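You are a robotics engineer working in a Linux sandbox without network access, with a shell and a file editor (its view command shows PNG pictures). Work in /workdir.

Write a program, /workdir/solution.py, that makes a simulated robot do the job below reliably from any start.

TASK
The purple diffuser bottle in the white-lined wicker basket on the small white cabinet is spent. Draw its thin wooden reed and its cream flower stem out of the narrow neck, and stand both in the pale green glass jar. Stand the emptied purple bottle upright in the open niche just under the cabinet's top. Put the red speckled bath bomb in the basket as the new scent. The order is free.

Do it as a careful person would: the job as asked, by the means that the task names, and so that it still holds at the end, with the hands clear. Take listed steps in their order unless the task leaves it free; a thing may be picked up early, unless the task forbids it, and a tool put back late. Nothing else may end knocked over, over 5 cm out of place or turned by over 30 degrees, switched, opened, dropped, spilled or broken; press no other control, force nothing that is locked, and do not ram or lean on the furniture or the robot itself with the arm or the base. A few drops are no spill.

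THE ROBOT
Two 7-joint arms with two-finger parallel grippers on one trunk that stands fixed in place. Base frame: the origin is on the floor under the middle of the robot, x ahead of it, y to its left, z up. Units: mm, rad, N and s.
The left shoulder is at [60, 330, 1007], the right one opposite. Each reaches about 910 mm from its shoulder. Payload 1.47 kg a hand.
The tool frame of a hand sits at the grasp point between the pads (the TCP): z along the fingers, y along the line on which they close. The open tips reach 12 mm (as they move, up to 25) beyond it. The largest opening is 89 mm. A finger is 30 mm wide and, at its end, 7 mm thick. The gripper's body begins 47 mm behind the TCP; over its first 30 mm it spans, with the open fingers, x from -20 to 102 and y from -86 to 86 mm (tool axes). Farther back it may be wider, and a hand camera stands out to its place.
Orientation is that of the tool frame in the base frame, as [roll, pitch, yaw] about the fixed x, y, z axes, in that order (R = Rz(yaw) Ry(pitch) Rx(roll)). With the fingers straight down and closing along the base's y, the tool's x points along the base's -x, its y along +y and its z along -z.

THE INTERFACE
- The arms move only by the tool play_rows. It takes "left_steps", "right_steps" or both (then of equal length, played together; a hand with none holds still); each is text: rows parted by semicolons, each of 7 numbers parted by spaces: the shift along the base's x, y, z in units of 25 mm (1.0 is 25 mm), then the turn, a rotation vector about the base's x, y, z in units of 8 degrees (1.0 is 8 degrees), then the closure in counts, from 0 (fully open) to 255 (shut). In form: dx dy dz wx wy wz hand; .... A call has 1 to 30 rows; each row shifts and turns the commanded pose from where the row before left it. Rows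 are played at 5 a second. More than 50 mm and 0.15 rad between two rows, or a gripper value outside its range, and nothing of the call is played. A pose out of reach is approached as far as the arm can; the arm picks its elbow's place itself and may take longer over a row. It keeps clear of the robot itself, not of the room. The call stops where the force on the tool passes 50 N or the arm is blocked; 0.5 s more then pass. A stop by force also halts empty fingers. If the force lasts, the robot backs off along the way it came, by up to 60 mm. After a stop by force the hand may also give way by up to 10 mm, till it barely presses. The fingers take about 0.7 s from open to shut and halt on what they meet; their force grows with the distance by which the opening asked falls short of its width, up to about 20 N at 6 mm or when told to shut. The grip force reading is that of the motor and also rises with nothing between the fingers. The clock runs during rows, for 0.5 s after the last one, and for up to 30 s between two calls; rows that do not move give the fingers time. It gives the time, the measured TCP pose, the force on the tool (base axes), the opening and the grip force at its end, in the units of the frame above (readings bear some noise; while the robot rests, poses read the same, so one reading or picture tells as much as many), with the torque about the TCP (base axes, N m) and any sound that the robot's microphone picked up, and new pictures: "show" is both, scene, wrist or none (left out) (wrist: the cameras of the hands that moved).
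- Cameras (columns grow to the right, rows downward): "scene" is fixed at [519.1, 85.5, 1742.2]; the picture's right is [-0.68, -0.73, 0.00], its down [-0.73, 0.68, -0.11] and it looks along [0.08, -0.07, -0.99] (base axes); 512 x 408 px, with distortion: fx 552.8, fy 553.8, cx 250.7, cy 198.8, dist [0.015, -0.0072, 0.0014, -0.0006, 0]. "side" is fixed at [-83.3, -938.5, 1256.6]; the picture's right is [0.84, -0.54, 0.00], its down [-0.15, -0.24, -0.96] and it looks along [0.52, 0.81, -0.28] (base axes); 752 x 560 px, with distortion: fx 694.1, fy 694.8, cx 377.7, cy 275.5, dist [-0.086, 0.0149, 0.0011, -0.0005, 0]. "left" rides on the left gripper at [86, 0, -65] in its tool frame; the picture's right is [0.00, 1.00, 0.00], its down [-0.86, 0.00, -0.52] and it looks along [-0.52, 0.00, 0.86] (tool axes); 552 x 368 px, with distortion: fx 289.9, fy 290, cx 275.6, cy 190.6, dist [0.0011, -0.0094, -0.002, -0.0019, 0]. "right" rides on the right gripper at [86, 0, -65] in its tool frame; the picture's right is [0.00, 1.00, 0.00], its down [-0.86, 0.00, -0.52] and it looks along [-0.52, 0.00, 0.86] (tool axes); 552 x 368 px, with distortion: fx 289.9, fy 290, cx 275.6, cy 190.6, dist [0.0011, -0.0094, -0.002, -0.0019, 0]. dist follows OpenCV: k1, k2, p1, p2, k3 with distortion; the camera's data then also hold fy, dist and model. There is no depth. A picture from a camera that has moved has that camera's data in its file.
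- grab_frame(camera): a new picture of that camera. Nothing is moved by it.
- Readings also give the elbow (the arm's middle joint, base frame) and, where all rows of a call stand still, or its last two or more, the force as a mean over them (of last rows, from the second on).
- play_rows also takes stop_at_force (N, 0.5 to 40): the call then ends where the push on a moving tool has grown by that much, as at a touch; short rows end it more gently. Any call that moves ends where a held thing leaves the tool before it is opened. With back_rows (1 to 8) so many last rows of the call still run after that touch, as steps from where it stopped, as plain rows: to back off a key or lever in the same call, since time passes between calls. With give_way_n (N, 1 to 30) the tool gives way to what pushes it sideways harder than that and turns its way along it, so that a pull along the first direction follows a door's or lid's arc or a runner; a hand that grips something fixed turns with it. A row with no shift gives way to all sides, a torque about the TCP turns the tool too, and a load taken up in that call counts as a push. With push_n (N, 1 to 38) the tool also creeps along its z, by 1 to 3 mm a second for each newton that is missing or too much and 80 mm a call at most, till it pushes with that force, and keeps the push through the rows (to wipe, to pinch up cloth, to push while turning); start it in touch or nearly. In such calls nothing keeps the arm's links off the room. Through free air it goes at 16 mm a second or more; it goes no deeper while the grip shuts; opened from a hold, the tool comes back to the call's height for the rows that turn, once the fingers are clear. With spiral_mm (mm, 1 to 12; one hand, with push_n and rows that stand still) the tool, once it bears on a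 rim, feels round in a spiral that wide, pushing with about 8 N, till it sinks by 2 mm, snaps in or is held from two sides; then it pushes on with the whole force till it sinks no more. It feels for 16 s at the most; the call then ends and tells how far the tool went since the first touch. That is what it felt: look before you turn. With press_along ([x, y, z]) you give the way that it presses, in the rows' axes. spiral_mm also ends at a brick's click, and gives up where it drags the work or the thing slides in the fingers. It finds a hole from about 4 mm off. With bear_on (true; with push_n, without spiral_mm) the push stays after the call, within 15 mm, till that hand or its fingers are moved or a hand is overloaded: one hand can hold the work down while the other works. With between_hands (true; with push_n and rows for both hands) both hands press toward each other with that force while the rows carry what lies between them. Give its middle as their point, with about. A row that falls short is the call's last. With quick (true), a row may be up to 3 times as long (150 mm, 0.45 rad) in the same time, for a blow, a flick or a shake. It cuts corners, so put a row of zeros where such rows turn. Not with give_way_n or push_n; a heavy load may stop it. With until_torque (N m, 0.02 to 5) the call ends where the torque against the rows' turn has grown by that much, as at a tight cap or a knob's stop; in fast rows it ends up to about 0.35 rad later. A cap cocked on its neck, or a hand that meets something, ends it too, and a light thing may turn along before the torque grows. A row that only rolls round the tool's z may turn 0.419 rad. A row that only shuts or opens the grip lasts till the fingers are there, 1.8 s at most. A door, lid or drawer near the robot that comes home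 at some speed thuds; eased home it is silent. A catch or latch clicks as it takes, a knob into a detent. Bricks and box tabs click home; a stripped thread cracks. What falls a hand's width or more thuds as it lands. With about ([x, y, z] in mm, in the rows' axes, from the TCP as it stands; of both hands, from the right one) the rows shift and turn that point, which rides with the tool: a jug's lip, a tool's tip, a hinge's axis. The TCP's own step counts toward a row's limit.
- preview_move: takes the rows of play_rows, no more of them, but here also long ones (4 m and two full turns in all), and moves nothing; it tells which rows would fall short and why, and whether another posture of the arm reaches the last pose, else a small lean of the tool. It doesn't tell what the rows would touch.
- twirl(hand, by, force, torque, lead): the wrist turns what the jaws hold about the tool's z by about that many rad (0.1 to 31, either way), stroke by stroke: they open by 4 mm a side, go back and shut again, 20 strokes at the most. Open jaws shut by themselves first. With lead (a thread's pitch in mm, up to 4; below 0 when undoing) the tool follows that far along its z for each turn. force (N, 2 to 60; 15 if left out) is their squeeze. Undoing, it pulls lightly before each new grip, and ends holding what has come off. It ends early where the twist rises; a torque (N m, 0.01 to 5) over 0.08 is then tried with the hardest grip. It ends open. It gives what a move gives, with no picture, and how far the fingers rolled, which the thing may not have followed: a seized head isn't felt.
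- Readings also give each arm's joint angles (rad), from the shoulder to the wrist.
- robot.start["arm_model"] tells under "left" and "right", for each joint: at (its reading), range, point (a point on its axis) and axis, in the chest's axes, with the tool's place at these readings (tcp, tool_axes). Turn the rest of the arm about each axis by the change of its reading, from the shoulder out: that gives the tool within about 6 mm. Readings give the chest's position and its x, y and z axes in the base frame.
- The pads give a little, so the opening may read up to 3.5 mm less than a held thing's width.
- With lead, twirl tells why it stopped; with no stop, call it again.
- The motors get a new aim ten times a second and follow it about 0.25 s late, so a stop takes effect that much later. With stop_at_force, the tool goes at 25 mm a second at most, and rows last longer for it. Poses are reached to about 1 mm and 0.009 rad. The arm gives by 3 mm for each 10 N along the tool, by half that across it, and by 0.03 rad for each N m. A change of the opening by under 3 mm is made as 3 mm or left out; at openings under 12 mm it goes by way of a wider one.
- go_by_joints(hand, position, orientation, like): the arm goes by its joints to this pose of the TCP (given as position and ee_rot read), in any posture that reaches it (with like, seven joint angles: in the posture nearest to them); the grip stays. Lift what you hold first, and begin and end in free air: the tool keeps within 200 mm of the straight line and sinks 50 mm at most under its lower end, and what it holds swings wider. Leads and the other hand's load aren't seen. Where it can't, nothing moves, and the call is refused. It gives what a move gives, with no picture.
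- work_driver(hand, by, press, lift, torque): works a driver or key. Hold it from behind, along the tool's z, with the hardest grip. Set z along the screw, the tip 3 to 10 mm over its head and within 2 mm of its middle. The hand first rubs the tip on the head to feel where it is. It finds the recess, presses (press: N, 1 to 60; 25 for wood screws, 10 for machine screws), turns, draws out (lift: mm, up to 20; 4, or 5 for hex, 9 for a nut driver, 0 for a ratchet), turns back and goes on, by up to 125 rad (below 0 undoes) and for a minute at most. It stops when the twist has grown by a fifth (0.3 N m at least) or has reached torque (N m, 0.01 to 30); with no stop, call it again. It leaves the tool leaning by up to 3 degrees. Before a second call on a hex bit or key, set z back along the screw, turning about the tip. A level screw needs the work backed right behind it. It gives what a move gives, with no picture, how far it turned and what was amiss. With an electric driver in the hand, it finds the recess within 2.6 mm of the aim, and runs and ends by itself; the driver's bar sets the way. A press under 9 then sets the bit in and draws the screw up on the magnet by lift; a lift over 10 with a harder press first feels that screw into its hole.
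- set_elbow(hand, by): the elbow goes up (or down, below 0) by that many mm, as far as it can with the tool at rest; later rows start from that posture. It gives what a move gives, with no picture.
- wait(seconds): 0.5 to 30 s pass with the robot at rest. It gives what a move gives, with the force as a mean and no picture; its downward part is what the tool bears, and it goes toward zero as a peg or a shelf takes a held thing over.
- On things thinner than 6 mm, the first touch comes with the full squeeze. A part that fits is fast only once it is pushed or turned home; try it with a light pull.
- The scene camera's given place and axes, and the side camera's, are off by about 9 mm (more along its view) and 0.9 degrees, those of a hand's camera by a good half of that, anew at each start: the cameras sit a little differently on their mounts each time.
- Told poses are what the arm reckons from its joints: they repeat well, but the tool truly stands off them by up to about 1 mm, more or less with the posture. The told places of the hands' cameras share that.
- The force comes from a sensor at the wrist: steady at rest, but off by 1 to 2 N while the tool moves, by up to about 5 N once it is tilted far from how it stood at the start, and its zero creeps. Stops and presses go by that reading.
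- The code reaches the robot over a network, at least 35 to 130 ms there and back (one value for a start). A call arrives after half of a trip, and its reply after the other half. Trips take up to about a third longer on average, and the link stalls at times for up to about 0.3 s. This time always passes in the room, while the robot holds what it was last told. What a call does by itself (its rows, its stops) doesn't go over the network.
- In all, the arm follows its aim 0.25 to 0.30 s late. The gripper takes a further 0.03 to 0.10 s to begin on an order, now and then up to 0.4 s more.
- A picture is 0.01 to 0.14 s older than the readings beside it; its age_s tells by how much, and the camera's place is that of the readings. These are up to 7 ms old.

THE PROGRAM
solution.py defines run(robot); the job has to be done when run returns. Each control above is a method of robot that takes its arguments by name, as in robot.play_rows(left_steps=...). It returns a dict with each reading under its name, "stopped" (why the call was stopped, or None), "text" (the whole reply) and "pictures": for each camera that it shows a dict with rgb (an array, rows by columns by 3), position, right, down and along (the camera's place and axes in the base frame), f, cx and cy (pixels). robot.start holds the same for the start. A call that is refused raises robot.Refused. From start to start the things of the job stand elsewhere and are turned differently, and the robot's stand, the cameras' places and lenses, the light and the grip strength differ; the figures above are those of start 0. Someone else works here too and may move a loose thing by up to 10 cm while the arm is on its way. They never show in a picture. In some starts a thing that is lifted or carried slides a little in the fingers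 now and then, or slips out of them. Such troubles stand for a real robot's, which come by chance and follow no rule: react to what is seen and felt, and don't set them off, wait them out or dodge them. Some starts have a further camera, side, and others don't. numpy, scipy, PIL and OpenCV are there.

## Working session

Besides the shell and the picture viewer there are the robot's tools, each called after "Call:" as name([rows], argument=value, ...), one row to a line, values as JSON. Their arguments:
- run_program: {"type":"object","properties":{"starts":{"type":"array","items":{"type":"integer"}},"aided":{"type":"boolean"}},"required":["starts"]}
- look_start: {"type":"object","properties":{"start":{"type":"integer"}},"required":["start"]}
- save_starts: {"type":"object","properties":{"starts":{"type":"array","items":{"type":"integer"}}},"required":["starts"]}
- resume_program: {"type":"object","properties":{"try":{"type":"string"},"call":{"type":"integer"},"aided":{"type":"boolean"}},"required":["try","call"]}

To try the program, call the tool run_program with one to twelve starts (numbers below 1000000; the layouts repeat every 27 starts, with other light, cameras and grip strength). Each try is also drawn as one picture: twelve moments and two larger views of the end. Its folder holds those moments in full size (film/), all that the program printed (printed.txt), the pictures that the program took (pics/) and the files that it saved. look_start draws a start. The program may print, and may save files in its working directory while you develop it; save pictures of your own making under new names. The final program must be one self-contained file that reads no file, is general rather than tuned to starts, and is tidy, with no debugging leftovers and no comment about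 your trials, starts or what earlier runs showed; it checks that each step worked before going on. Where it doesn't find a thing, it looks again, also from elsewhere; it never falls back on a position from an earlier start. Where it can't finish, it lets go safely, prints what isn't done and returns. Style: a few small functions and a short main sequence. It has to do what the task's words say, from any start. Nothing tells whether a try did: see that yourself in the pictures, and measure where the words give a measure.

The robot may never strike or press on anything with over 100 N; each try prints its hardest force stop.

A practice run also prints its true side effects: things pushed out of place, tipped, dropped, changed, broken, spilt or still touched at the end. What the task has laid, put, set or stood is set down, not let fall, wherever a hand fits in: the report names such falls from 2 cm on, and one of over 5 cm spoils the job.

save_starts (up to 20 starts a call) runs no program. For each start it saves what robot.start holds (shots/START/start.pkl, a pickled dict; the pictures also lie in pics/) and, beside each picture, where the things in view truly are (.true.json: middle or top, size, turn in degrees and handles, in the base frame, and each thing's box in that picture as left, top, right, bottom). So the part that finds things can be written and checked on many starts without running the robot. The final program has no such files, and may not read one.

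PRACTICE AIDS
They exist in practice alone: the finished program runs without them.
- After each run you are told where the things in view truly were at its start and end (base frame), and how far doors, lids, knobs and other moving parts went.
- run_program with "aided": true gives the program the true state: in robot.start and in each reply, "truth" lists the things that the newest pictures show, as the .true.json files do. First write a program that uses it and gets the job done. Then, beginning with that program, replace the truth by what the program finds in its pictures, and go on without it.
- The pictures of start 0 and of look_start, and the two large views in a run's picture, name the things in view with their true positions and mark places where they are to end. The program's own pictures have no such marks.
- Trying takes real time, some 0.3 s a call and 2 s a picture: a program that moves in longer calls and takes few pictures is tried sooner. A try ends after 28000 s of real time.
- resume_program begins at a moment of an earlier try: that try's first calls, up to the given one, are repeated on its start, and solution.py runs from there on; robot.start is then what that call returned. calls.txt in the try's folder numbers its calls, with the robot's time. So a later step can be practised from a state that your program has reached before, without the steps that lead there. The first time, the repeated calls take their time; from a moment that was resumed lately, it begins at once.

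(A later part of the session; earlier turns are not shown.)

```bash
cd /workdir; cat dev/c_see.py
```

```text
# ---------------------------------------------------------------- pictures

def blur(image, sigma):
    return cv2.GaussianBlur(image, (0, 0), sigma)


def ramp(values, low, high):
    return np.clip((values - low) / (high - low), 0, 1)


def thin(image, low, high):
    """A map of the narrow lines that stand out above their surroundings."""
    ridges = cv2.morphologyEx(blur(image, .8), cv2.MORPH_TOPHAT, cv2.getStructuringElement(cv2.MORPH_ELLIPSE, (13, 13)))
    return blur(ramp(ridges, low, high), 1.5)


def colour_cast(rgb):
    """The tint of the picture's white and grey parts."""
    pixels = rgb[::3, ::3].reshape(-1, 3)
    pixels = pixels[(pixels.min(1) > 80) & (pixels.max(1) < 235)]
    tints, cast = pixels / pixels.mean(1, keepdims=True), np.array([.98, 1, 1.02])
    for radius in (.12, .07, .05):
        alike = np.linalg.norm(tints - cast, axis=1) < radius
        cast = np.median(tints[alike], 0) if alike.any() else cast
    return cast.astype(np.float32)


class View:
    """A picture of a hand's camera, as maps of the colours sought."""

    def __init__(self, picture, correction):
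        self.axes = np.column_stack([picture['right'], picture['down'], picture['along']])
        self.place = picture['position'] + self.axes @ correction
        self.lens = np.array([[picture['f'], 0, picture['cx']], [0, picture.get('fy', picture['f']), picture['cy']], [0, 0, 1]])
        grid = cv2.initUndistortRectifyMap(self.lens, np.array(picture.get('dist', np.zeros(5))), None, self.lens,
                                           picture['rgb'].shape[1::-1], cv2.CV_32FC1)
        rgb = blur(cv2.remap(picture['rgb'].astype(np.float32), *grid, cv2.INTER_LINEAR, borderMode=cv2.BORDER_REPLICATE), .6)
        cast = colour_cast(rgb)
        self.rgb = np.minimum(rgb / cast, 255 / cast.max())
        grey = self.rgb.mean(2)
        r, g, b = np.moveaxis(self.rgb / (grey[..., None] + 25), 2, 0)
        lit = ramp(grey / np.percentile(grey, 80), .3, .42)
        self.light, self.blue = np.log(grey + 25), np.log(self.rgb[..., 2] + 25)
        self.cyan, self.yellow = (g + b) / 2 - r, np.minimum(r, g + .05) - b
        self.straw = thin(self.yellow, .02, .07)
        self.colour = {'bomb': blur(ramp(r - g - abs(g - b), .03, .12), 1),
                       'bottle': ramp(np.minimum(b - g, 3 * (r - g) + .05), .06, .16),
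                       'jar': ramp(blur(np.minimum(g - r + .015, g - b), 1), .02, .05) * lit}

    def project(self, points):
        q = (points - self.place) @ self.axes @ self.lens.T
        return q[..., :2] / np.maximum(q[..., 2:], 1)

    def sample(self, image, pixels):
        return cv2.remap(image, pixels.astype(np.float32), None, cv2.INTER_LINEAR, borderMode=cv2.BORDER_REPLICATE)

    def inside(self, pixels):
        return ((pixels > 2) & (pixels < np.array(self.light.shape[::-1]) - 3)).all(-1)

    def across(self, image, starts, ends, side, count):
        """An image's values left of, on and right of many sets of lines, and whether those lie in the picture."""
        a, b = self.project(starts), self.project(ends)
        normal = unit(b - a + 1e-6)[..., None, ::-1] * [side, -side]
        pixels = np.linspace(a, b, 2 * count + 1, axis=-2)[..., 1::2, :]
        values = [self.sample(image, (pixels + k * normal).reshape(len(a), -1, 2)) for k in (1, 0, -1)]
        return (*values, self.inside(pixels).reshape(len(a), -1))

    def erase(self, points):
        """Takes what lies within some points out of the map of stems."""
        hull = cv2.convexHull(self.project(points).round().astype(np.int32))
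        cv2.polylines(cv2.fillConvexPoly(self.straw, hull, 0), [hull], True, 0, 9)

    # Each of the following fits is told for many guesses at once, and is about 1 at best.

    def body_fit(self, name, p, axes):
        """How well a body's colour fills its outline and ends there."""
        image, ways = self.colour[name], slant(np.arange(0, 360, 10), 90)[:, :2]
        pixels = self.project(riding(BODY[name], p, axes)).astype(np.float32)
        edge = np.take_along_axis(pixels, (ways.astype(np.float32) @ pixels.swapaxes(1, 2)).argmax(2)[..., None], 1)
        middle = edge.mean(1, keepdims=True)
        step = sum(self.sample(image, edge - d * ways) - self.sample(image, edge + d * ways) for d in (1, 2.5, 4)) / 3
        filling = sum(self.sample(image, middle + t * (edge - middle)) for t in (.4, .75)) / 2
        return ((.6 * step + .4 * filling) * self.inside(edge)).mean(1)

    def edge_fit(self, image, edges, p, axes, contrast, sides=(1.5, 3, 6)):
        """How clearly an image is higher on the left of some edges than on their right."""
        starts, ends = riding(edges[:, 0], p, axes), riding(edges[:, 1], p, axes)
        samples = [self.across(image, starts, ends, side, 12) for side in sides]
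        return np.mean([(np.tanh((left - right) / contrast) * seen).mean(1) for left, _, right, seen in samples], 0)

    def line_fit(self, p, axes, start, end):
        """How clearly a stretch of a stem shows. A stem seen end on counts for little."""
        line = riding(np.outer([start, end], UP), p, axes)
        left, on, right, seen = self.across(self.straw, line[:, :1], line[:, 1:], 7, 30)
        breadth = np.linalg.norm(np.cross(axes[..., 2], unit(line[:, 0] - self.place)), axis=1)
        return (np.maximum(on - np.maximum(left, right), 0) * seen).mean(1) * ramp(breadth, .1, .45)

    def petal_fit(self, p, axes):
        """How clearly the sixteen petals of the flower show."""
        angles = np.arange(64) * 360 / 64
        ring = riding(HEAD_MIDDLE + 27 * slant(0, angles), p, axes)
        wave = self.sample(self.blue, self.project(ring)) * np.exp(16j * np.radians(angles))
        return np.tanh((abs(wave.reshape(-1, 4, 16).mean(2)).mean(1) + wave.mean(1).real) / .1)


# ---------------------------------------------------------------- finding things

def floor_poses(x):
    """Poses on the floor, from rows of x, y and yaw."""
    return x * [1, 1, 0], turn(UP, x[..., 2])


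def camera_correction(shots):
    """How far a hand's camera sits off its told place, in its own axes, from the open fingers in (picture, pose) pairs."""
    views, y = [(View(picture, np.zeros(3)), pose) for picture, pose in shots], FULL_OPEN / 2
    edges = np.array([[[15, y + 7, 1], [15, y + 7, 9]], [[15, y + 6, 12], [15, y + 1, 12]],
                      [[11, y, 12], [-11, y, 12]], [[-15, y, 8], [-15, y, -16]]])
    edges = np.vstack([edges, edges[:, ::-1] * [1, -1, 1]])

    def score(x):
        return -sum(view.edge_fit(view.light, edges, p - x @ view.axes.T, axes, .6, (1, 2, 4, 8)) for view, (p, axes) in views)
    return search(score, [-14, -14, -24], [14, 14, 24], 3000, 9)[0]


def find_body(name, views, middle, within):
    """Where an upright body stands, within some distances of a place, and how well it fits there."""
    def score(x):
        return np.mean([view.body_fit(name, x, UPRIGHT) for view in views], 0)
    return search(score, middle - np.array(within), middle + np.array(within), int(200 + within[0] * within[1] / 30), 7)


def find_cabinet(views, middle):
    """The cabinet's x, y and yaw, from the edges of its top, its left side and the slit under its niche."""
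    edges = np.array([[[102, -180, 782], [102, -20, 782]], [[-100, -194, 779], [100, -194, 779]],
                      [[-105, 170, 782], [-105, -170, 782]], [[-105, 187, 760], [-105, 187, 570]],
                      [[-103, -150, 560], [-103, 120, 560]], [[-97, 120, 560], [-97, -150, 560]]])

    def score(x):
        return np.mean([view.edge_fit(view.light, edges, *floor_poses(x), .15) for view in views], 0)
    return search(score, middle - [90, 150, 15], middle + [90, 150, 15], 5000, 8)


def basket_sides(half_x, half_y, z):
    corners = np.array([[half_x, -half_y, z], [half_x, half_y, z], [-half_x, half_y, z], [-half_x, -half_y, z]])
    following = np.roll(corners, -1, 0)
    return np.stack([.88 * corners + .12 * following, .12 * corners + .88 * following], 1)


def find_basket(views, middle, within):
    """The basket's x, y and yaw, from its white rim and the band of wicker below."""
    def fit(view, poses):
        eye = (view.place - level(middle, 0)) @ turn(UP, middle[2])
        facing = np.array([eye[0] > 110, eye[1] > 125, eye[0] < -110, eye[1] < -125])
        rim = np.where(facing[:, None, None], basket_sides(80, 95, 869)[:, ::-1], basket_sides(87, 102, 869))
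        wicker = np.vstack([basket_sides(83, 98, 829)[facing, ::-1], basket_sides(77, 91, 784)[facing]])
        band = view.edge_fit(view.yellow, wicker, *poses, .12) * facing.sum() / 3 if facing.any() else 0
        return view.edge_fit(view.light, rim, *poses, .1) + band

    def score(x):
        return np.mean([fit(view, floor_poses(x)) for view in views], 0)
    return search(score, middle - within, middle + within, int(400 + within[0] * within[1] / 2), 8)


def find_tin(views, basket):
    """The pose of the tin that stands on edge in the basket, from the rings of dots on its lid."""
    circle, weights = slant(np.arange(0, 360, 15), 90), {3: -1, 16: .7, 24: -.7, 35: .8, 39: .8, 48: -.6}
    inside = box(basket, [-78, -93, 0], [78, 93, 1000])

    def poses(x):
        return x * [1, 1, 0] + 829 * UP, aim(x[..., 2], 0)

    def fit(view, p, axes):
        facing = (unit(p - view.place) * axes[..., 2]).sum(1) > .25
        return facing * sum(weight * view.sample(view.cyan, view.project(riding(radius * circle, p, axes))).mean(1)
                            for radius, weight in weights.items())

    def score(x):
        excess = np.maximum(inside(riding(rings((42, 0), (42, 28))[::5], *poses(x))).max(1), 0)
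        return np.max([fit(view, *poses(x)) for view in views], 0) - .01 * excess
    x, best = search(score, [basket[0] - 70, basket[1] - 85, -30], [basket[0] + 70, basket[1] + 85, 130], 10000, 8)
    return poses(x), best


def find_stem(name, views, vessel, base):
    """The pose of a stem that leans in the bottle or in the jar, and how well it fits."""
    floor, mouth, mouth_r, floor_r, least, most = {'bottle': (6, 106, 9.5, 19, 0, 19), 'jar': (4, 74, 27, 26, 24, 39)}[vessel]

    def poses(x):
        azimuth, lean, slack, aside, spin = x.T
        axes = turn(slant(azimuth + 90, 90), lean) @ turn(UP, spin)
        rest = base + mouth * UP + (mouth_r - slack[..., None]) * slant(azimuth + aside, 90)
        return rest - (mouth - floor) / axes[..., 2:, 2] * axes[..., 2], axes

    def fit(view, pose):
        if name == 'reed':
            shaft, tip = view.line_fit(*pose, 110, 196), view.line_fit(*pose, 196, 228)
            return .3 * shaft + .7 * np.sqrt(shaft * tip)
        if vessel == 'jar':
            return .25 * view.petal_fit(*pose) + .75 * view.line_fit(*pose, 35, 122)
        return .75 * view.petal_fit(*pose) + .25 * view.line_fit(*pose, 90, 150)

    def score(x):
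        pose = poses(x)
        excess = np.maximum(np.hypot(*(pose[0] - base)[:, :2].T) - floor_r, 0)
        return np.mean([fit(view, pose) for view in views], 0) - .03 * excess
    x = search(score, [-180, least, 0, -60, -180], [180, most, 7, 60, 180], 4000 if name == 'reed' else 15000)[0]
    within = np.array([180 / (1 + x[1]), 3, 3, 20, 180])
    x, best = max((search(score, x - k * within, x + k * within, 3000, 8) for k in (1, .15)), key=lambda found: found[1])
    return poses(x), best


def find_held(hand, views, before=None):
    """Corrects where a thing sits in the fingers, between which it can shift and turn. A stem is told from what lies
    behind it by a view from before it came."""
    name, (p, axes) = hand.thing, hand.pose
    if before:
        views[0].straw = np.maximum(thin(views[0].yellow - before.yellow, .025, .07), thin(views[0].light - before.light, .06, .16))

    def holds(x):
        spin = turn(np.array([0, 1, 0]), x[..., 1])
        return spin @ hand.hold[0] + x * [1, 0, 1], spin @ hand.hold[1]

    def fit(view, pose):
        if name == 'reed':
            ends = [view.line_fit(*pose, *a) - view.line_fit(*pose, *b) for a, b in (((0, 20), (-22, -2)), ((215, 231), (233, 253)))]
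            return .6 * view.line_fit(*pose, 0, 170) + .2 * sum(ends)
        if name == 'flower':
            end = view.line_fit(*pose, 0, 20) - view.line_fit(*pose, -22, -2)
            return .55 * view.line_fit(*pose, 0, 122) + .2 * end + .25 * view.petal_fit(*pose)
        return view.body_fit(name, *pose)

    def score(x):
        place, frame = holds(x)
        pose = p + place @ axes.T, axes @ frame
        return np.mean([fit(view, pose) for view in views], 0) - .001 * np.hypot(x[:, 0], x[:, 2]) - .001 * abs(x[:, 1])
    x, best = search(score, [-25, -25, -25], [25, 25, 25], 3000, 9)
    if best < .25:
        raise Trouble(f'the {name} is not to be seen in the {hand.name} hand')
    hand.hold = holds(x)


class World:
    """What has been found: the cabinet and the basket, the poses of the things, and in or on what each of them is."""

    def __init__(self):
        self.cabinet = self.basket = self.reserved = None
        self.poses, self.places = {}, dict.fromkeys(['tin', 'jar', *GOAL])

    def __getitem__(self, name):
        if not self.places[name]:
            raise Trouble(f'the {name} was not found')
        return self.poses[name][0]

    def note(self, name, place, pose):
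        """A thing that has no place keeps its last pose, as an obstacle."""
        self.places[name] = place
        if place:
            self.poses[name] = pose

    def take(self, name):
        self.places[name] = None
        return self.poses.pop(name)

    def locate_body(self, name, views):
        """Seeks a body on the cabinet's top and in the basket."""
        rise = BOMB_R if name == 'bomb' else 0
        middle, within = ([700, 0, 0], [260, 350, 0]) if self.cabinet is None else (self.cabinet, [110, 200, 0])
        p, _ = find_body(name, views, level(middle, TOP_Z + rise + 2), within)
        in_basket = name == 'bottle' if self.basket is None else box(self.basket, [-80, -95, 0], [80, 95, 1000])(p) < 0
        p, fit = find_body(name, views, level(p, (BASKET_FLOOR_Z if in_basket else TOP_Z) + rise), [12, 12, 0])
        self.note(name, None if fit < .25 else 'basket' if in_basket else 'top', (p, UPRIGHT))

    def confirm(self, name, views):
        """Finds a body anew, and tells by how little it is off. The stems in it go with it."""
        was = self[name]
        self.locate_body(name, views)
        shift = self[name] - was
        for stem in STEM_LENGTH:
            if self.places[stem] == name:
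                self.poses[stem] = shifted(self.poses[stem], shift)
        if np.linalg.norm(shift) > 15:
            raise Trouble(f'the {name} has been moved')
        return shift

    def locate_stem(self, name, views):
        """Seeks a stem in the bottle, and then in the jar."""
        if self.places['bottle'] in ('basket', 'top') and self.places[name] != 'jar':
            pose, fit = find_stem(name, views, 'bottle', self['bottle'])
            if fit > {'reed': .15, 'flower': .35}[name]:
                return self.note(name, 'bottle', pose)
        for view in views:
            view.erase(riding(basket_sides(95, 110, 835)[:, 0], *floor_poses(self.basket)))
        pose, fit = find_stem(name, views, 'jar', self['jar'])
        self.note(name, 'jar' if fit > .2 else None, pose)

    def locate_basket(self, views):
        """Seeks the basket and the tin in it."""
        basket, fit = find_basket(views, level(self['bottle'], 0) if self.basket is None else self.basket, np.array([110, 110, 25]))
        if fit < .5:
            raise Trouble('the basket was not found')
        self.basket = basket
        pose, fit = find_tin(views, basket)
        if fit > .12:
            self.note('tin', 'basket', pose)

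    def locate_all(self, views):
        for name in ('jar', 'bomb', 'bottle'):
            if self.places[name] != GOAL.get(name, ''):
                self.locate_body(name, views)
        if self.cabinet is None:
            cabinet, fit = find_cabinet(views, level(self['jar'] + self['bomb'] + 2 * self['bottle'], 0) / 4)
            if fit < .25:
                raise Trouble('the cabinet was not found')
            self.cabinet = cabinet
        self.locate_basket(views)
        self.locate_stem('reed', views)
        if self.places['reed'] == 'jar':
            for view in views:
                view.erase(riding(BODY['reed'][4:], *self.poses['reed']))
        self.locate_stem('flower', views)
```

```bash
cd /workdir; cat dev/d_jobs.py; cat dev/z_debug.py
```

```text
# ---------------------------------------------------------------- looking round

def lookout(hand, world):
    """The pose from which a hand overlooks the cabinet."""
    x, y = (720, 40) if world.cabinet is None else world.cabinet[:2]
    side = np.sign(SHOULDER[hand.name][1])
    return np.array([np.clip(x - 220, 430, 550), y - 40 + 200 * side, 1120]), aim(-22 * side, 30)


def make_way(hand, world):
    hand.travel(shifted(lookout(hand, world), [-40, SHOULDER[hand.name][1] / 4, 0]), obstacles(world))


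def unfold(left, right, world):
    """Turns both hands to face the cabinet, and finds how their cameras sit."""
    shots = [(hand.robot.start['pictures'][hand.name], hand.pose) for hand in (left, right)]
    right.move((np.array([370., -220, 1170]), right.pose[1]))
    for hand, shot in zip((left, right), shots):
        hand.travel(lookout(hand, world), obstacles(world))
        hand.correction = camera_correction([shot, (hand.picture(), hand.pose)])


def survey(left, right, world):
    """Finds everything with both cameras, and looks again from elsewhere while something is missing."""
    for aside in ([0, 0, 0], [20, -60, 30], [40, 50, 60]):
        for hand in (left, right):
            hand.travel(shifted(lookout(hand, world), aside), obstacles(world))
            hand.grip(0 if hand.thing else FULL_OPEN)
        try:
            world.locate_all([left.look(), right.look()])
        except Trouble as trouble:
            print(trouble)
        if all(world.places.values()):
            return


def within_reach(hand, p, axes):
    """0 for poses in easy reach, and below 0 by as much as they are farther."""
    return np.minimum(REACH - stretch(hand.name, p, axes), 0)


# ---------------------------------------------------------------- the stems

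def stem_grip(hand, name, foot, frame):
    """The pose in which to grip a stem that stands in the bottle: the reed near its top, the flower by its near petals."""
    tilt, yaw = tilt_to(frame[:, 2]), hand.heading(foot)
    if name == 'flower':
        yaw += np.clip((bearing(frame[:, 0]) - yaw + 90) % 180 - 90, -25, 25)
    axes = tilt @ aim(yaw, np.arange(35, 0, -5))
    if name == 'flower':
        p = np.tile(foot + frame @ (HEAD_MIDDLE - 2 * UP) - HEAD_R * tilt @ slant(yaw, 90), (len(axes), 1))
    else:
        p = foot + 200 * frame[:, 2] - 8 * axes[..., 2]
    best = np.argmax(np.minimum(REACH - stretch(hand.name, p, axes), 15) - 30 * (axes[:, 2, 2] < -.65))
    return p[best], axes[best]


def fetch_stem(left, right, world, name):
    """Draws a stem out of the bottle with the left hand."""
    world.reserved = reserve(left, right, world)
    left.grip(44)
    grip = stem_grip(left, name, *world.poses[name])
    left.travel(shifted(grip, -90 * level(grip[1][:, 2], 0)), obstacles(world), then=[grip, shifted(grip, 140 * UP)])
    views = [left.look(), right.look()]
    world.confirm('bottle', views)
    world.locate_stem(name, views)
    planned, grip = grip, stem_grip(left, name, world[name], world.poses[name][1])
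    if world.places[name] != 'bottle' or not near(planned, grip, 20, .45):
        raise Trouble(f'the {name} is not where it was')
    left.way_out = [backed(grip, 40), left.pose]
    left.move(backed(grip, 40), grip, step=15.)
    left.take(name, world.take(name))
    upright = left.upright(bearing(grip[1][:, 2]))
    left.way_out = [left.carrying(world['bottle'] + rise * UP, upright) for rise in (16, 145)]
    left.withdraw()


def leaning(hand, jar, x, rise, lean):
    """Poses with the held stem's foot above the jar's floor, from rows of the lean's azimuth, a yaw and a sidestep."""
    side = slant(x[..., 0] + 90, 90)
    foot = jar + x[..., 2:] * side - 16 * lean / 28 * slant(x[..., 0], 90) + (4 + rise) * UP
    return hand.carrying(foot, turn(side, lean) @ turn(UP, x[..., 1]) @ hand.upright(hand.heading(jar)))


def plan_leanings(hand, world):
    """Ways to stand the held stem in the jar; first those that leave most room for what is still to do."""
    x = np.stack(np.meshgrid(np.arange(0, 360, 15), [0, -15, 15, 30], [0, -7, 7], indexing='ij'), -1).reshape(-1, 3).astype(float)
    first, last, settled = (leaning(hand, world['jar'], x, rise, lean) for rise, lean in ((25, 0), (2, 28), (0, 35)))
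    stem, others = riding(BODY[hand.thing], *hand.hold), obstacles(world, 'jar', 'cabinet')
    free = world.reserved.query(riding(stem, *settled), distance_upper_bound=45)[0].min(1).clip(0, 45)
    apart = np.min([clearance(stem, *pose, others) for pose in (first, last, settled)], 0)
    room = np.min([clearance(hand_cloud(60), *pose, obstacles(world) + hand.other.shapes()) for pose in (last, backed(last, 70))], 0)
    score = (free + 1.5 * np.minimum(room, 25) + 3 * np.minimum(apart, 6) + 3 * within_reach(hand, *last)
             - abs(x[:, 1]) / 10 - abs(x[:, 2]) / 2)
    order = np.argsort(-score)
    return x[order[np.sort(np.unique(x[order, 0], return_index=True)[1])]][:12]


def put_stem(left, right, world, name):
    """Stands the held stem in the jar, while the right camera watches both."""
    def pose(x, rise, lean=0):
        return leaning(left, world['jar'], x, rise, lean)

    def watch():
        view = right.look()
        world.confirm('jar', [view])
        find_held(left, [view], before)
    right.travel((level(world['jar'], 1020) - 230 * slant(58, 90), aim(35, 15)), obstacles(world))
    before = right.look()
    world.confirm('jar', [before])
    ways = plan_leanings(left, world)
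    x = ways[left.travel_to_any([[pose(x, 125), pose(x, 40), pose(x, 2, 28), backed(pose(x, 2, 28), 70)] for x in ways], obstacles(world))]
    watch()
    left.way_out = [pose(x, 125)]
    left.move(pose(x, 95), step=15.)
    watch()
    left.move(pose(x, 87), step=15.)
    if left.feel(pose(x, 40), force=4.):
        raise Trouble(f'the {name} did not go into the jar')
    left.way_out.insert(0, left.pose)
    left.move(pose(x, 32, 14), pose(x, 24, 28), step=12., angle=.07)
    world.confirm('jar', [right.look()])
    left.feel(pose(x, 2, 28), force=3.)
    world.note(name, 'jar', left.held())
    left.way_out = [backed(left.pose, 70)]
    left.let_go(60)
    left.withdraw()


# ---------------------------------------------------------------- the bottle

def lip_grip(hand, world, *skip):
    """The pose in which to grip the bottle by its lip."""
    aside = np.array([0, 10, -10, 20, -20, 30, -30])
    axes = aim(hand.heading(world['bottle']) + aside, 35)
    p = world['bottle'] + 97 * UP - 8 * axes[..., 2]
    room = np.min([clearance(hand_cloud(56), p - d * axes[..., 2], axes, obstacles(world, 'bottle', *skip)) for d in (0, 40, 80)], 0)
    best = np.argmax(np.minimum(room, 8) + within_reach(hand, p, axes) - abs(aside) / 20)
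    return p[best], axes[best]


def fetch_bottle(left, right, world, name):
    """Lifts the empty bottle by its lip with the left hand."""
    if 'bottle' in world.places.values():
        raise Trouble('the bottle is not empty')
    left.grip(56)
    grip = lip_grip(left, world)
    left.travel(backed(grip, 100), obstacles(world), then=[grip, shifted(grip, 120 * UP)])
    grip = shifted(grip, world.confirm(name, [left.look()]))
    left.way_out = [left.pose]
    left.move(backed(grip, 60), grip, step=15.)
    left.take(name, world.take(name))
    left.way_out = [shifted(grip, 120 * UP)]
    left.withdraw()


def hand_over(giver, taker, world, giving, grip):
    """Passes a thing from one hand to the other. It is offered in one pose and taken in another, if it sits as thought."""
    taker.travel(backed(grip, 130), obstacles(world), then=[grip])
    giver.travel(giving, obstacles(world), then=[backed(giving, 90)])
    thought = giver.held()[0]
    find_held(giver, [taker.look()])
    grip = shifted(grip, giver.held()[0] - thought)
    taker.way_out = [taker.pose]
    taker.move(backed(grip, 60), grip, step=15.)
    opening = taker.asked
    taker.take(giver.thing, giver.held())
    taker.way_out, giver.way_out = [], [backed(giver.pose, 90)]
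    giver.let_go(opening)
    giver.withdraw()
    make_way(giver, world)


def put_bottle(left, right, world, name):
    """Passes the bottle to the right hand, which takes it low and stands it in the niche."""
    cabinet, station = turn(UP, world.cabinet[2]), np.array([500., 0, 1020])
    spot, axes = level(world.cabinet, NICHE_Z) + cabinet @ [-45, -10, 0], cabinet @ aim(15, 22)
    end = backed((spot + 37 * UP, axes), 3)
    front = shifted(end, cabinet @ [-115, 0, 26])
    if left.thing:
        right.grip(70)
        hand_over(left, right, world, left.carrying(station, left.upright(-45)), backed((station + 37 * UP, aim(45, 22)), 3))
    right.travel(front, obstacles(world), then=[end])
    right.way_out = [shifted(end, 15 * UP), front]
    right.move(shifted(end, 15 * UP), step=20.)
    if not right.feel(shifted(end, -14 * UP), force=4.):
        raise Trouble('the bottle met no floor in the niche')
    right.way_out = [backed(right.pose, 50), front]
    right.let_go(64.)
    right.withdraw()
    p, fit = find_body(name, [right.look()], spot, [25, 25, 0])
    world.note(name, 'niche' if fit > .2 else None, (p, UPRIGHT))


# ---------------------------------------------------------------- the bath bomb

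def plan_bomb(hand, shapes, width, low, high, placing):
    """Grips on the bomb with their ways out and their room, the roomiest first. The fingers' yaw, pitch and roll and the
    way's angle to them are searched, and further numbers, which placing turns into the bomb's middle, its offset from
    the TCP and a cost."""
    cloud, yaw = hand_cloud(width), hand.heading(placing((np.array(low) + high) / 2)[0])

    def poses(x):
        axes, (middle, hold, cost) = aim(x[..., 0], x[..., 1], x[..., 2]), placing(x[..., 4:])
        out = (axes @ (slant(0, x[..., 3]) * [1, 1, -1])[..., None])[..., 0]
        return middle - (axes @ hold[..., None])[..., 0], axes, out, middle + 0 * out, cost

    def score(x):
        p, axes, out, middle, cost = poses(x)
        s = np.minimum(within_reach(hand, p, axes), within_reach(hand, p + 90 * out, axes)) - 50
        ok = s == -50
        room = [clearance(cloud, p[ok] + d * out[ok], axes[ok], shapes) for d in (0, 20, 45, 80)]
        room += [gap((middle + d * out)[ok, None], shapes) - BOMB_R + 4 for d in (20, 45, 70, 100)]
        s[ok] = np.minimum(np.min(room, 0), 14) - (cost + .005 * abs(x[:, 2]))[ok]
        return s
    found = [search(score, [yaw - 40, 30, roll, -25, *low], [yaw + 40, 88, roll + 60, 25, *high], 200, 4) for roll in range(-120, 120, 60)]
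    return [(poses(x)[:2], poses(x)[2], room) for x, room in sorted(found, key=lambda pair: -pair[1])]


def plan_pick(hand, world, *skip):
    return plan_bomb(hand, obstacles(world, 'bomb', *skip), 72, [4], [10], lambda x: (world['bomb'], x * UP, .4 * (x[..., 0] - 4)))


def plan_placing(left, right, world, *skip):
    """The hand that is to set the bomb down, which is the left one if the right has too little room, and its options."""
    shapes = obstacles(world, 'bomb', *skip)

    def plan(hand):
        def placing(x):
            middle = level(world.basket, BASKET_FLOOR_Z + BOMB_R) + x @ turn(UP, world.basket[2]).T
            tight = np.maximum(BOMB_R + 5 - gap((middle + 15 * UP)[..., None, :], shapes), 0)
            return middle, hand.hold[0] if hand.thing == 'bomb' else 7 * UP, .3 * x[..., 2] + tight
        return hand, plan_bomb(hand, shapes, 66, [-45, -60, 0], [45, 60, 12], placing)
    first = plan(left if left.thing == 'bomb' else right)
    if first[0] is left or first[1][0][2] > 2:
        return first
    second = plan(left)
    return second if second[1][0][2] > first[1][0][2] + 2 else first


def approach_bomb(hand, world, options):
    """Goes to the way in of the best grip that has room and that the arm can get to."""
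    options = [(grip, out) for grip, out, room in options if room > -6]
    grip, out = options[hand.travel_to_any([[shifted(grip, 95 * out), grip] for grip, out in options], obstacles(world))]
    return grip, out


def swept(hand, options, shapes):
    """Points on the hand and the arm on their way to the first of some grips that the arm can get to."""
    for grip, out, _ in options:
        path = trace([grip, shifted(grip, 100 * out)], 50, 1)
        for posture in hand.arm.postures(hand.read('joint angles'), path, shapes + TRUNK)[:1]:
            arm = hand.arm.chain(posture[None])[3][0, :, None] + LINK_R * unit(BODY['bomb'])
            return [*arm, *(riding(hand_cloud(72), *pose) for pose in path)]
    return []


def reserve(left, right, world):
    """The space that the arms will need for the bottle and the bomb."""
    shapes, lip = obstacles(world, 'bottle', *STEM_LENGTH), lip_grip(left, world, *STEM_LENGTH)
    points = [riding(hand_cloud(56), *backed(lip, 100)), *swept(left, [(lip, UP, 0)], shapes)]
    if world.places['bomb'] == 'top':
        points += swept(right, plan_pick(right, world, *STEM_LENGTH), shapes)
        points += swept(*plan_placing(left, right, world, 'bottle', *STEM_LENGTH), shapes)
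    return cKDTree(np.vstack(points))


def fetch_bomb(left, right, world, name):
    """Lifts the bomb with the right hand."""
    make_way(left, world)
    right.grip(72)
    grip, out = approach_bomb(right, world, plan_pick(right, world))
    grip = shifted(grip, world.confirm(name, [right.look()]))
    right.way_out = [shifted(grip, 95 * out)]
    right.move(shifted(grip, 60 * out), grip, step=12.)
    right.take(name, world.take(name))
    right.withdraw()


def put_bomb(left, right, world, name):
    """Sets the held bomb down on the basket's floor."""
    hand, options = plan_placing(left, right, world)
    if not hand.thing:
        station = np.array([470., 0, 1080])
        left.grip(76)
        hand_over(right, left, world, right.carrying(station, aim(60, 25)), backed((station, aim(-60, 25, -90)), 7))
    end, out = approach_bomb(hand, world, options)
    hand.way_out = [hand.pose]
    hand.move(shifted(end, 30 * out), step=15.)
    hand.feel(end, shifted(end, -15 * UP), force=4.)
    if hand.held()[0][2] > BASKET_FLOOR_Z + BOMB_R + 25:
        raise Trouble('the bomb did not get down into the basket')
    hand.way_out = [shifted(hand.pose, 95 * out)]
    hand.let_go(66)
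    hand.withdraw()
    world.locate_body(name, [hand.look()])


# ---------------------------------------------------------------- the job

def set_aside(left, right, world):
    """Sets what is still held down on the freest part of the cabinet's top."""
    for hand in (left, right):
        if hand.thing:
            axes, cloud = hand.upright(hand.heading(level(world.cabinet, 0))), hand.cloud()
            middle = level(world.cabinet, TOP_Z + 30 + BOMB_R * (hand.thing == 'bomb'))
            spot = search(lambda x: clearance(cloud, *hand.carrying(x, axes), obstacles(world, 'cabinet')),
                          middle - [60, 140, 0], middle + [60, 140, 0], 200, 2)[0]
            hand.travel(hand.carrying(spot, axes), obstacles(world))
            if hand.feel(hand.carrying(spot - 45 * UP, axes)):
                hand.way_out = [backed(hand.pose, 80)]
                hand.let_go(hand.width + 20)
                hand.withdraw()


def back_off(left, right, world):
    for hand in (left, right):
        hand.withdraw()
    for hand in (left, right):
        hand.travel(lookout(hand, world), obstacles(world))


def attempt(step, left, right, world, *more):
    """Does a step. If it fails, tells why and takes the hands back."""
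    try:
        step(left, right, world, *more)
    except Trouble as trouble:
        print(trouble)
        if step is not back_off:
            attempt(back_off, left, right, world)


STEPS = {'flower': (fetch_stem, put_stem), 'reed': (fetch_stem, put_stem),
         'bottle': (fetch_bottle, put_bottle), 'bomb': (fetch_bomb, put_bomb)}


def run(robot):
    left, right, world = Hand(robot, 'left'), Hand(robot, 'right'), World()
    left.other, right.other = right, left
    attempt(unfold, left, right, world)
    attempt(survey, left, right, world)
    for name in [name for name in GOAL for _ in range(4)] + list(GOAL):
        if world.basket is None or world.places[name] in (None, GOAL[name]) or left.thing or right.thing:
            continue
        fetch, put = STEPS[name]
        attempt(fetch, left, right, world, name)
        for _ in range(4):
            if left.thing or right.thing:
                attempt(put, left, right, world, name)
        attempt(set_aside, left, right, world)
        attempt(survey, left, right, world)
    undone = [f'the {name} is not seen in the {goal}' for name, goal in GOAL.items() if world.places[name] != goal]
    print('Not done: ' + '; '.join(undone) if undone else 'All done.')


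# ================================================================ DEBUG (not part of the final program)
import pickle, builtins, traceback, time, sys
np.set_printoptions(precision=0, suppress=True, linewidth=250)
_out = open('trace.txt', 'w')
class G: stage = 'start'; t = 0; hands = {}; seen = {}; log = []; world = None; moves = []
def print(*a, **k): builtins.print(f't{G.t:.0f}', *a, file=_out, flush=True)
def _truth(rep):
    G.t = rep.get('clock') or G.t
    for t in rep.get('truth') or []:
        n = t['name'].split()[-1]
        if n not in ('niche', 'basket', 'jar', 'bomb', 'bottle', 'tin', 'reed', 'flower'): continue
        c = np.array(t.get('centre', t.get('top')), float)
        if 'centre' not in t: c[2] = {'jar': 820, 'basket': 826}.get(n, c[2])
        old, rel = G.seen.get(n), {}
        for k, h in G.hands.items():
            if h.thing == n: rel[k] = h.pose[1].T @ (c - h.pose[0])
        G.seen[n] = dict(t, c=c, rel=rel)
        if old is None: continue
        both = [k for k in rel if k in old['rel']]
        if both and min(np.linalg.norm(rel[k] - old['rel'][k]) for k in both) < 2.5:
            for k in both: rel[k] = old['rel'][k]
        elif both: print(f"!! {G.stage}: {n} slid", *[f'{old["rel"][k]}->{rel[k]}' for k in both], 'at', c, 'tilt', t.get('tilt'))
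        elif np.linalg.norm(old['c'] - c) < 2.5: G.seen[n]['c'] = old['c']
        elif not rel: print(f"{'!!' if n not in STEM_LENGTH else ' m'} {G.stage}: {n} {old['c']}->{c} yaw {t.get('yaw')} tilt {t.get('tilt')}")
def _mid(n, pose):
    p, A = pose
    return p + A @ {'reed': 115.5 * UP, 'flower': np.array([0, -5, 96]), 'bottle': 54 * UP, 'bomb': -0 * UP, 'jar': 38 * UP, 'tin': 14 * UP}[n]
def _err(n, pose): return (_mid(n, pose) - G.seen[n]['c']).round().astype(int) if n in G.seen else _mid(n, pose).round().astype(int)
_call = Hand.call
def call(self, control, **a):
    G.hands[self.name] = self
    def wrapped(**a):
        r = control(**a); self.reading = r; _truth(r); q = self.read('joint angles')
        G.moves.append(dict(hand=self.name, t=G.t, stage=G.stage, q=q, pose=self.pose, w=self.width, f=self.read('wrist_force'), args=a))
        if 'like' in a and (abs(q - a['like']).max() > .15 or np.linalg.norm(self.pose[0] - a['position']) > 4):
            print('!! swing off', self.name, np.round(100 * (q - a['like'])), self.pose[0] - a['position'])
        if np.linalg.norm(self.read('wrist_force')) > 8: print('!! force', G.stage, self.name, self.read('wrist_force'))
        for line in r['text'].split('\n'):
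            if line and not line.startswith(('left_', 'right_', 'clock', 'chest', 'truth')) and 'as much as was asked' not in line: print('   TEXT', G.stage, line[:170])
        return r
    return _call(self, wrapped, **a)
Hand.call = call
def picture(self):
    pictures = []
    while len(pictures) < 3 and all((p['pictures'][self.name]['rgb'].min(2) > 240).mean() > .1 for p in pictures):
        pictures.append(self.robot.grab_frame(camera=self.name))
    r = min(pictures, key=lambda p: p['pictures'][self.name]['rgb'].mean()); _truth(r)
    G.log.append(dict(tag=G.stage, caller=[f.name for f in traceback.extract_stack()[-4:-1]], cam=self.name, pic=r['pictures'][self.name], truth=r.get('truth'), t=G.t, tries=len(pictures),
                      hands={k: (h.pose, h.thing, h.hold, h.width, h.correction) for k, h in G.hands.items()}))
    return r['pictures'][self.name]
Hand.picture = picture
def _wrap(name, after):
    f = globals()[name]
    def g(*a, **k):
        r = f(*a, **k); after(r, *a); return r
    globals()[name] = g
_wrap('find_body', lambda r, n, v, m, w: w[0] < 50 and print(f'   #{len(G.log)-1} body', n, _err(n, (r[0], UPRIGHT)), f'{r[1]:.2f}'))
_wrap('find_stem', lambda r, n, v, ves, b: print(f'   #{len(G.log)-1} stem', n, ves, _err(n, r[0]), f'{r[1]:.2f} az {bearing(r[0][1][:, 2]):.0f}'))
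_wrap('find_tin', lambda r, *a: print('   tin', _err('tin', r[0]), f'{r[1]:.2f} yaw {bearing(r[0][1][:, 2]) - 90:.0f}'))
_wrap('find_basket', lambda r, *a: print('   basket', r[0] - (G.seen['basket']['c'] * [1, 1, 0] if 'basket' in G.seen else 0), f'{r[1]:.2f}'))
_wrap('find_cabinet', lambda r, *a: print('   cabinet', r[0], r[0] - (G.seen['niche']['c'] * [1, 1, 0] if 'niche' in G.seen else 0), f'{r[1]:.2f}'))
_wrap('camera_correction', lambda r, *a: print('   correction', r))
_wrap('plan_bomb', lambda r, h, s, w, *a: G.stage.endswith('bomb') and print('   plan', h.name, w, np.array([x[2] for x in r])))
_held = find_held
def find_held(hand, views, before=None):
    was = _err(hand.thing, hand.held()); _held(hand, views, before)
    print(f'   #{len(G.log)-1} held', hand.thing, was, '->', _err(hand.thing, hand.held()), f'tilt {np.degrees(np.arccos(min(1, hand.held()[1][2, 2]))):.0f}/', G.seen.get(hand.thing, {}).get('tilt'))
_take, _let, _plan = Hand.take, Hand.let_go, Hand.plan
def take(self, name, pose):
    try: _take(self, name, pose)
    finally: print('   take', self.name, name, 'w', self.width, _err(name, pose))
def let_go(self, width):
    print('   let go', self.name, self.thing, 'foot', self.held()[0], _err(self.thing, self.held()), 'F', self.read('wrist_force')); _let(self, width)
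def plan(self, path, shapes):
    r = _plan(self, path, shapes)
    if r is None: print('   no way', self.name, G.stage, path[0][0])
    elif abs(np.diff(r, axis=0)).max(1).sum() > 3: print('   long way', self.name, G.stage, f'{abs(np.diff(r, axis=0)).max(1).sum():.1f}')
    return r
Hand.take, Hand.let_go, Hand.plan = take, let_go, plan
_attempt = attempt
def attempt(step, left, right, world, *more):
    G.stage = step.__name__.replace('stem', more[0] if more else ''); G.hands = {'left': left, 'right': right}; G.world = world
    def noisy(*a):
        try: step(*a)
        except Trouble as e: print('!! TROUBLE', G.stage, e); raise
    if step is not set_aside: print('--', G.stage)
    if step is back_off:
        try: noisy(left, right, world)
        except Trouble: pass
    else: _attempt(noisy, left, right, world, *more)
_run = run
def run(robot):
    _truth(robot.start)
    try: _run(robot)
    except Exception: print('!! FAIL', traceback.format_exc()[-900:])
    finally:
        pickle.dump(G.log, open('log.pkl', 'wb')); pickle.dump(dict(moves=G.moves, start=robot.start), open('moves.pkl', 'wb'))
```

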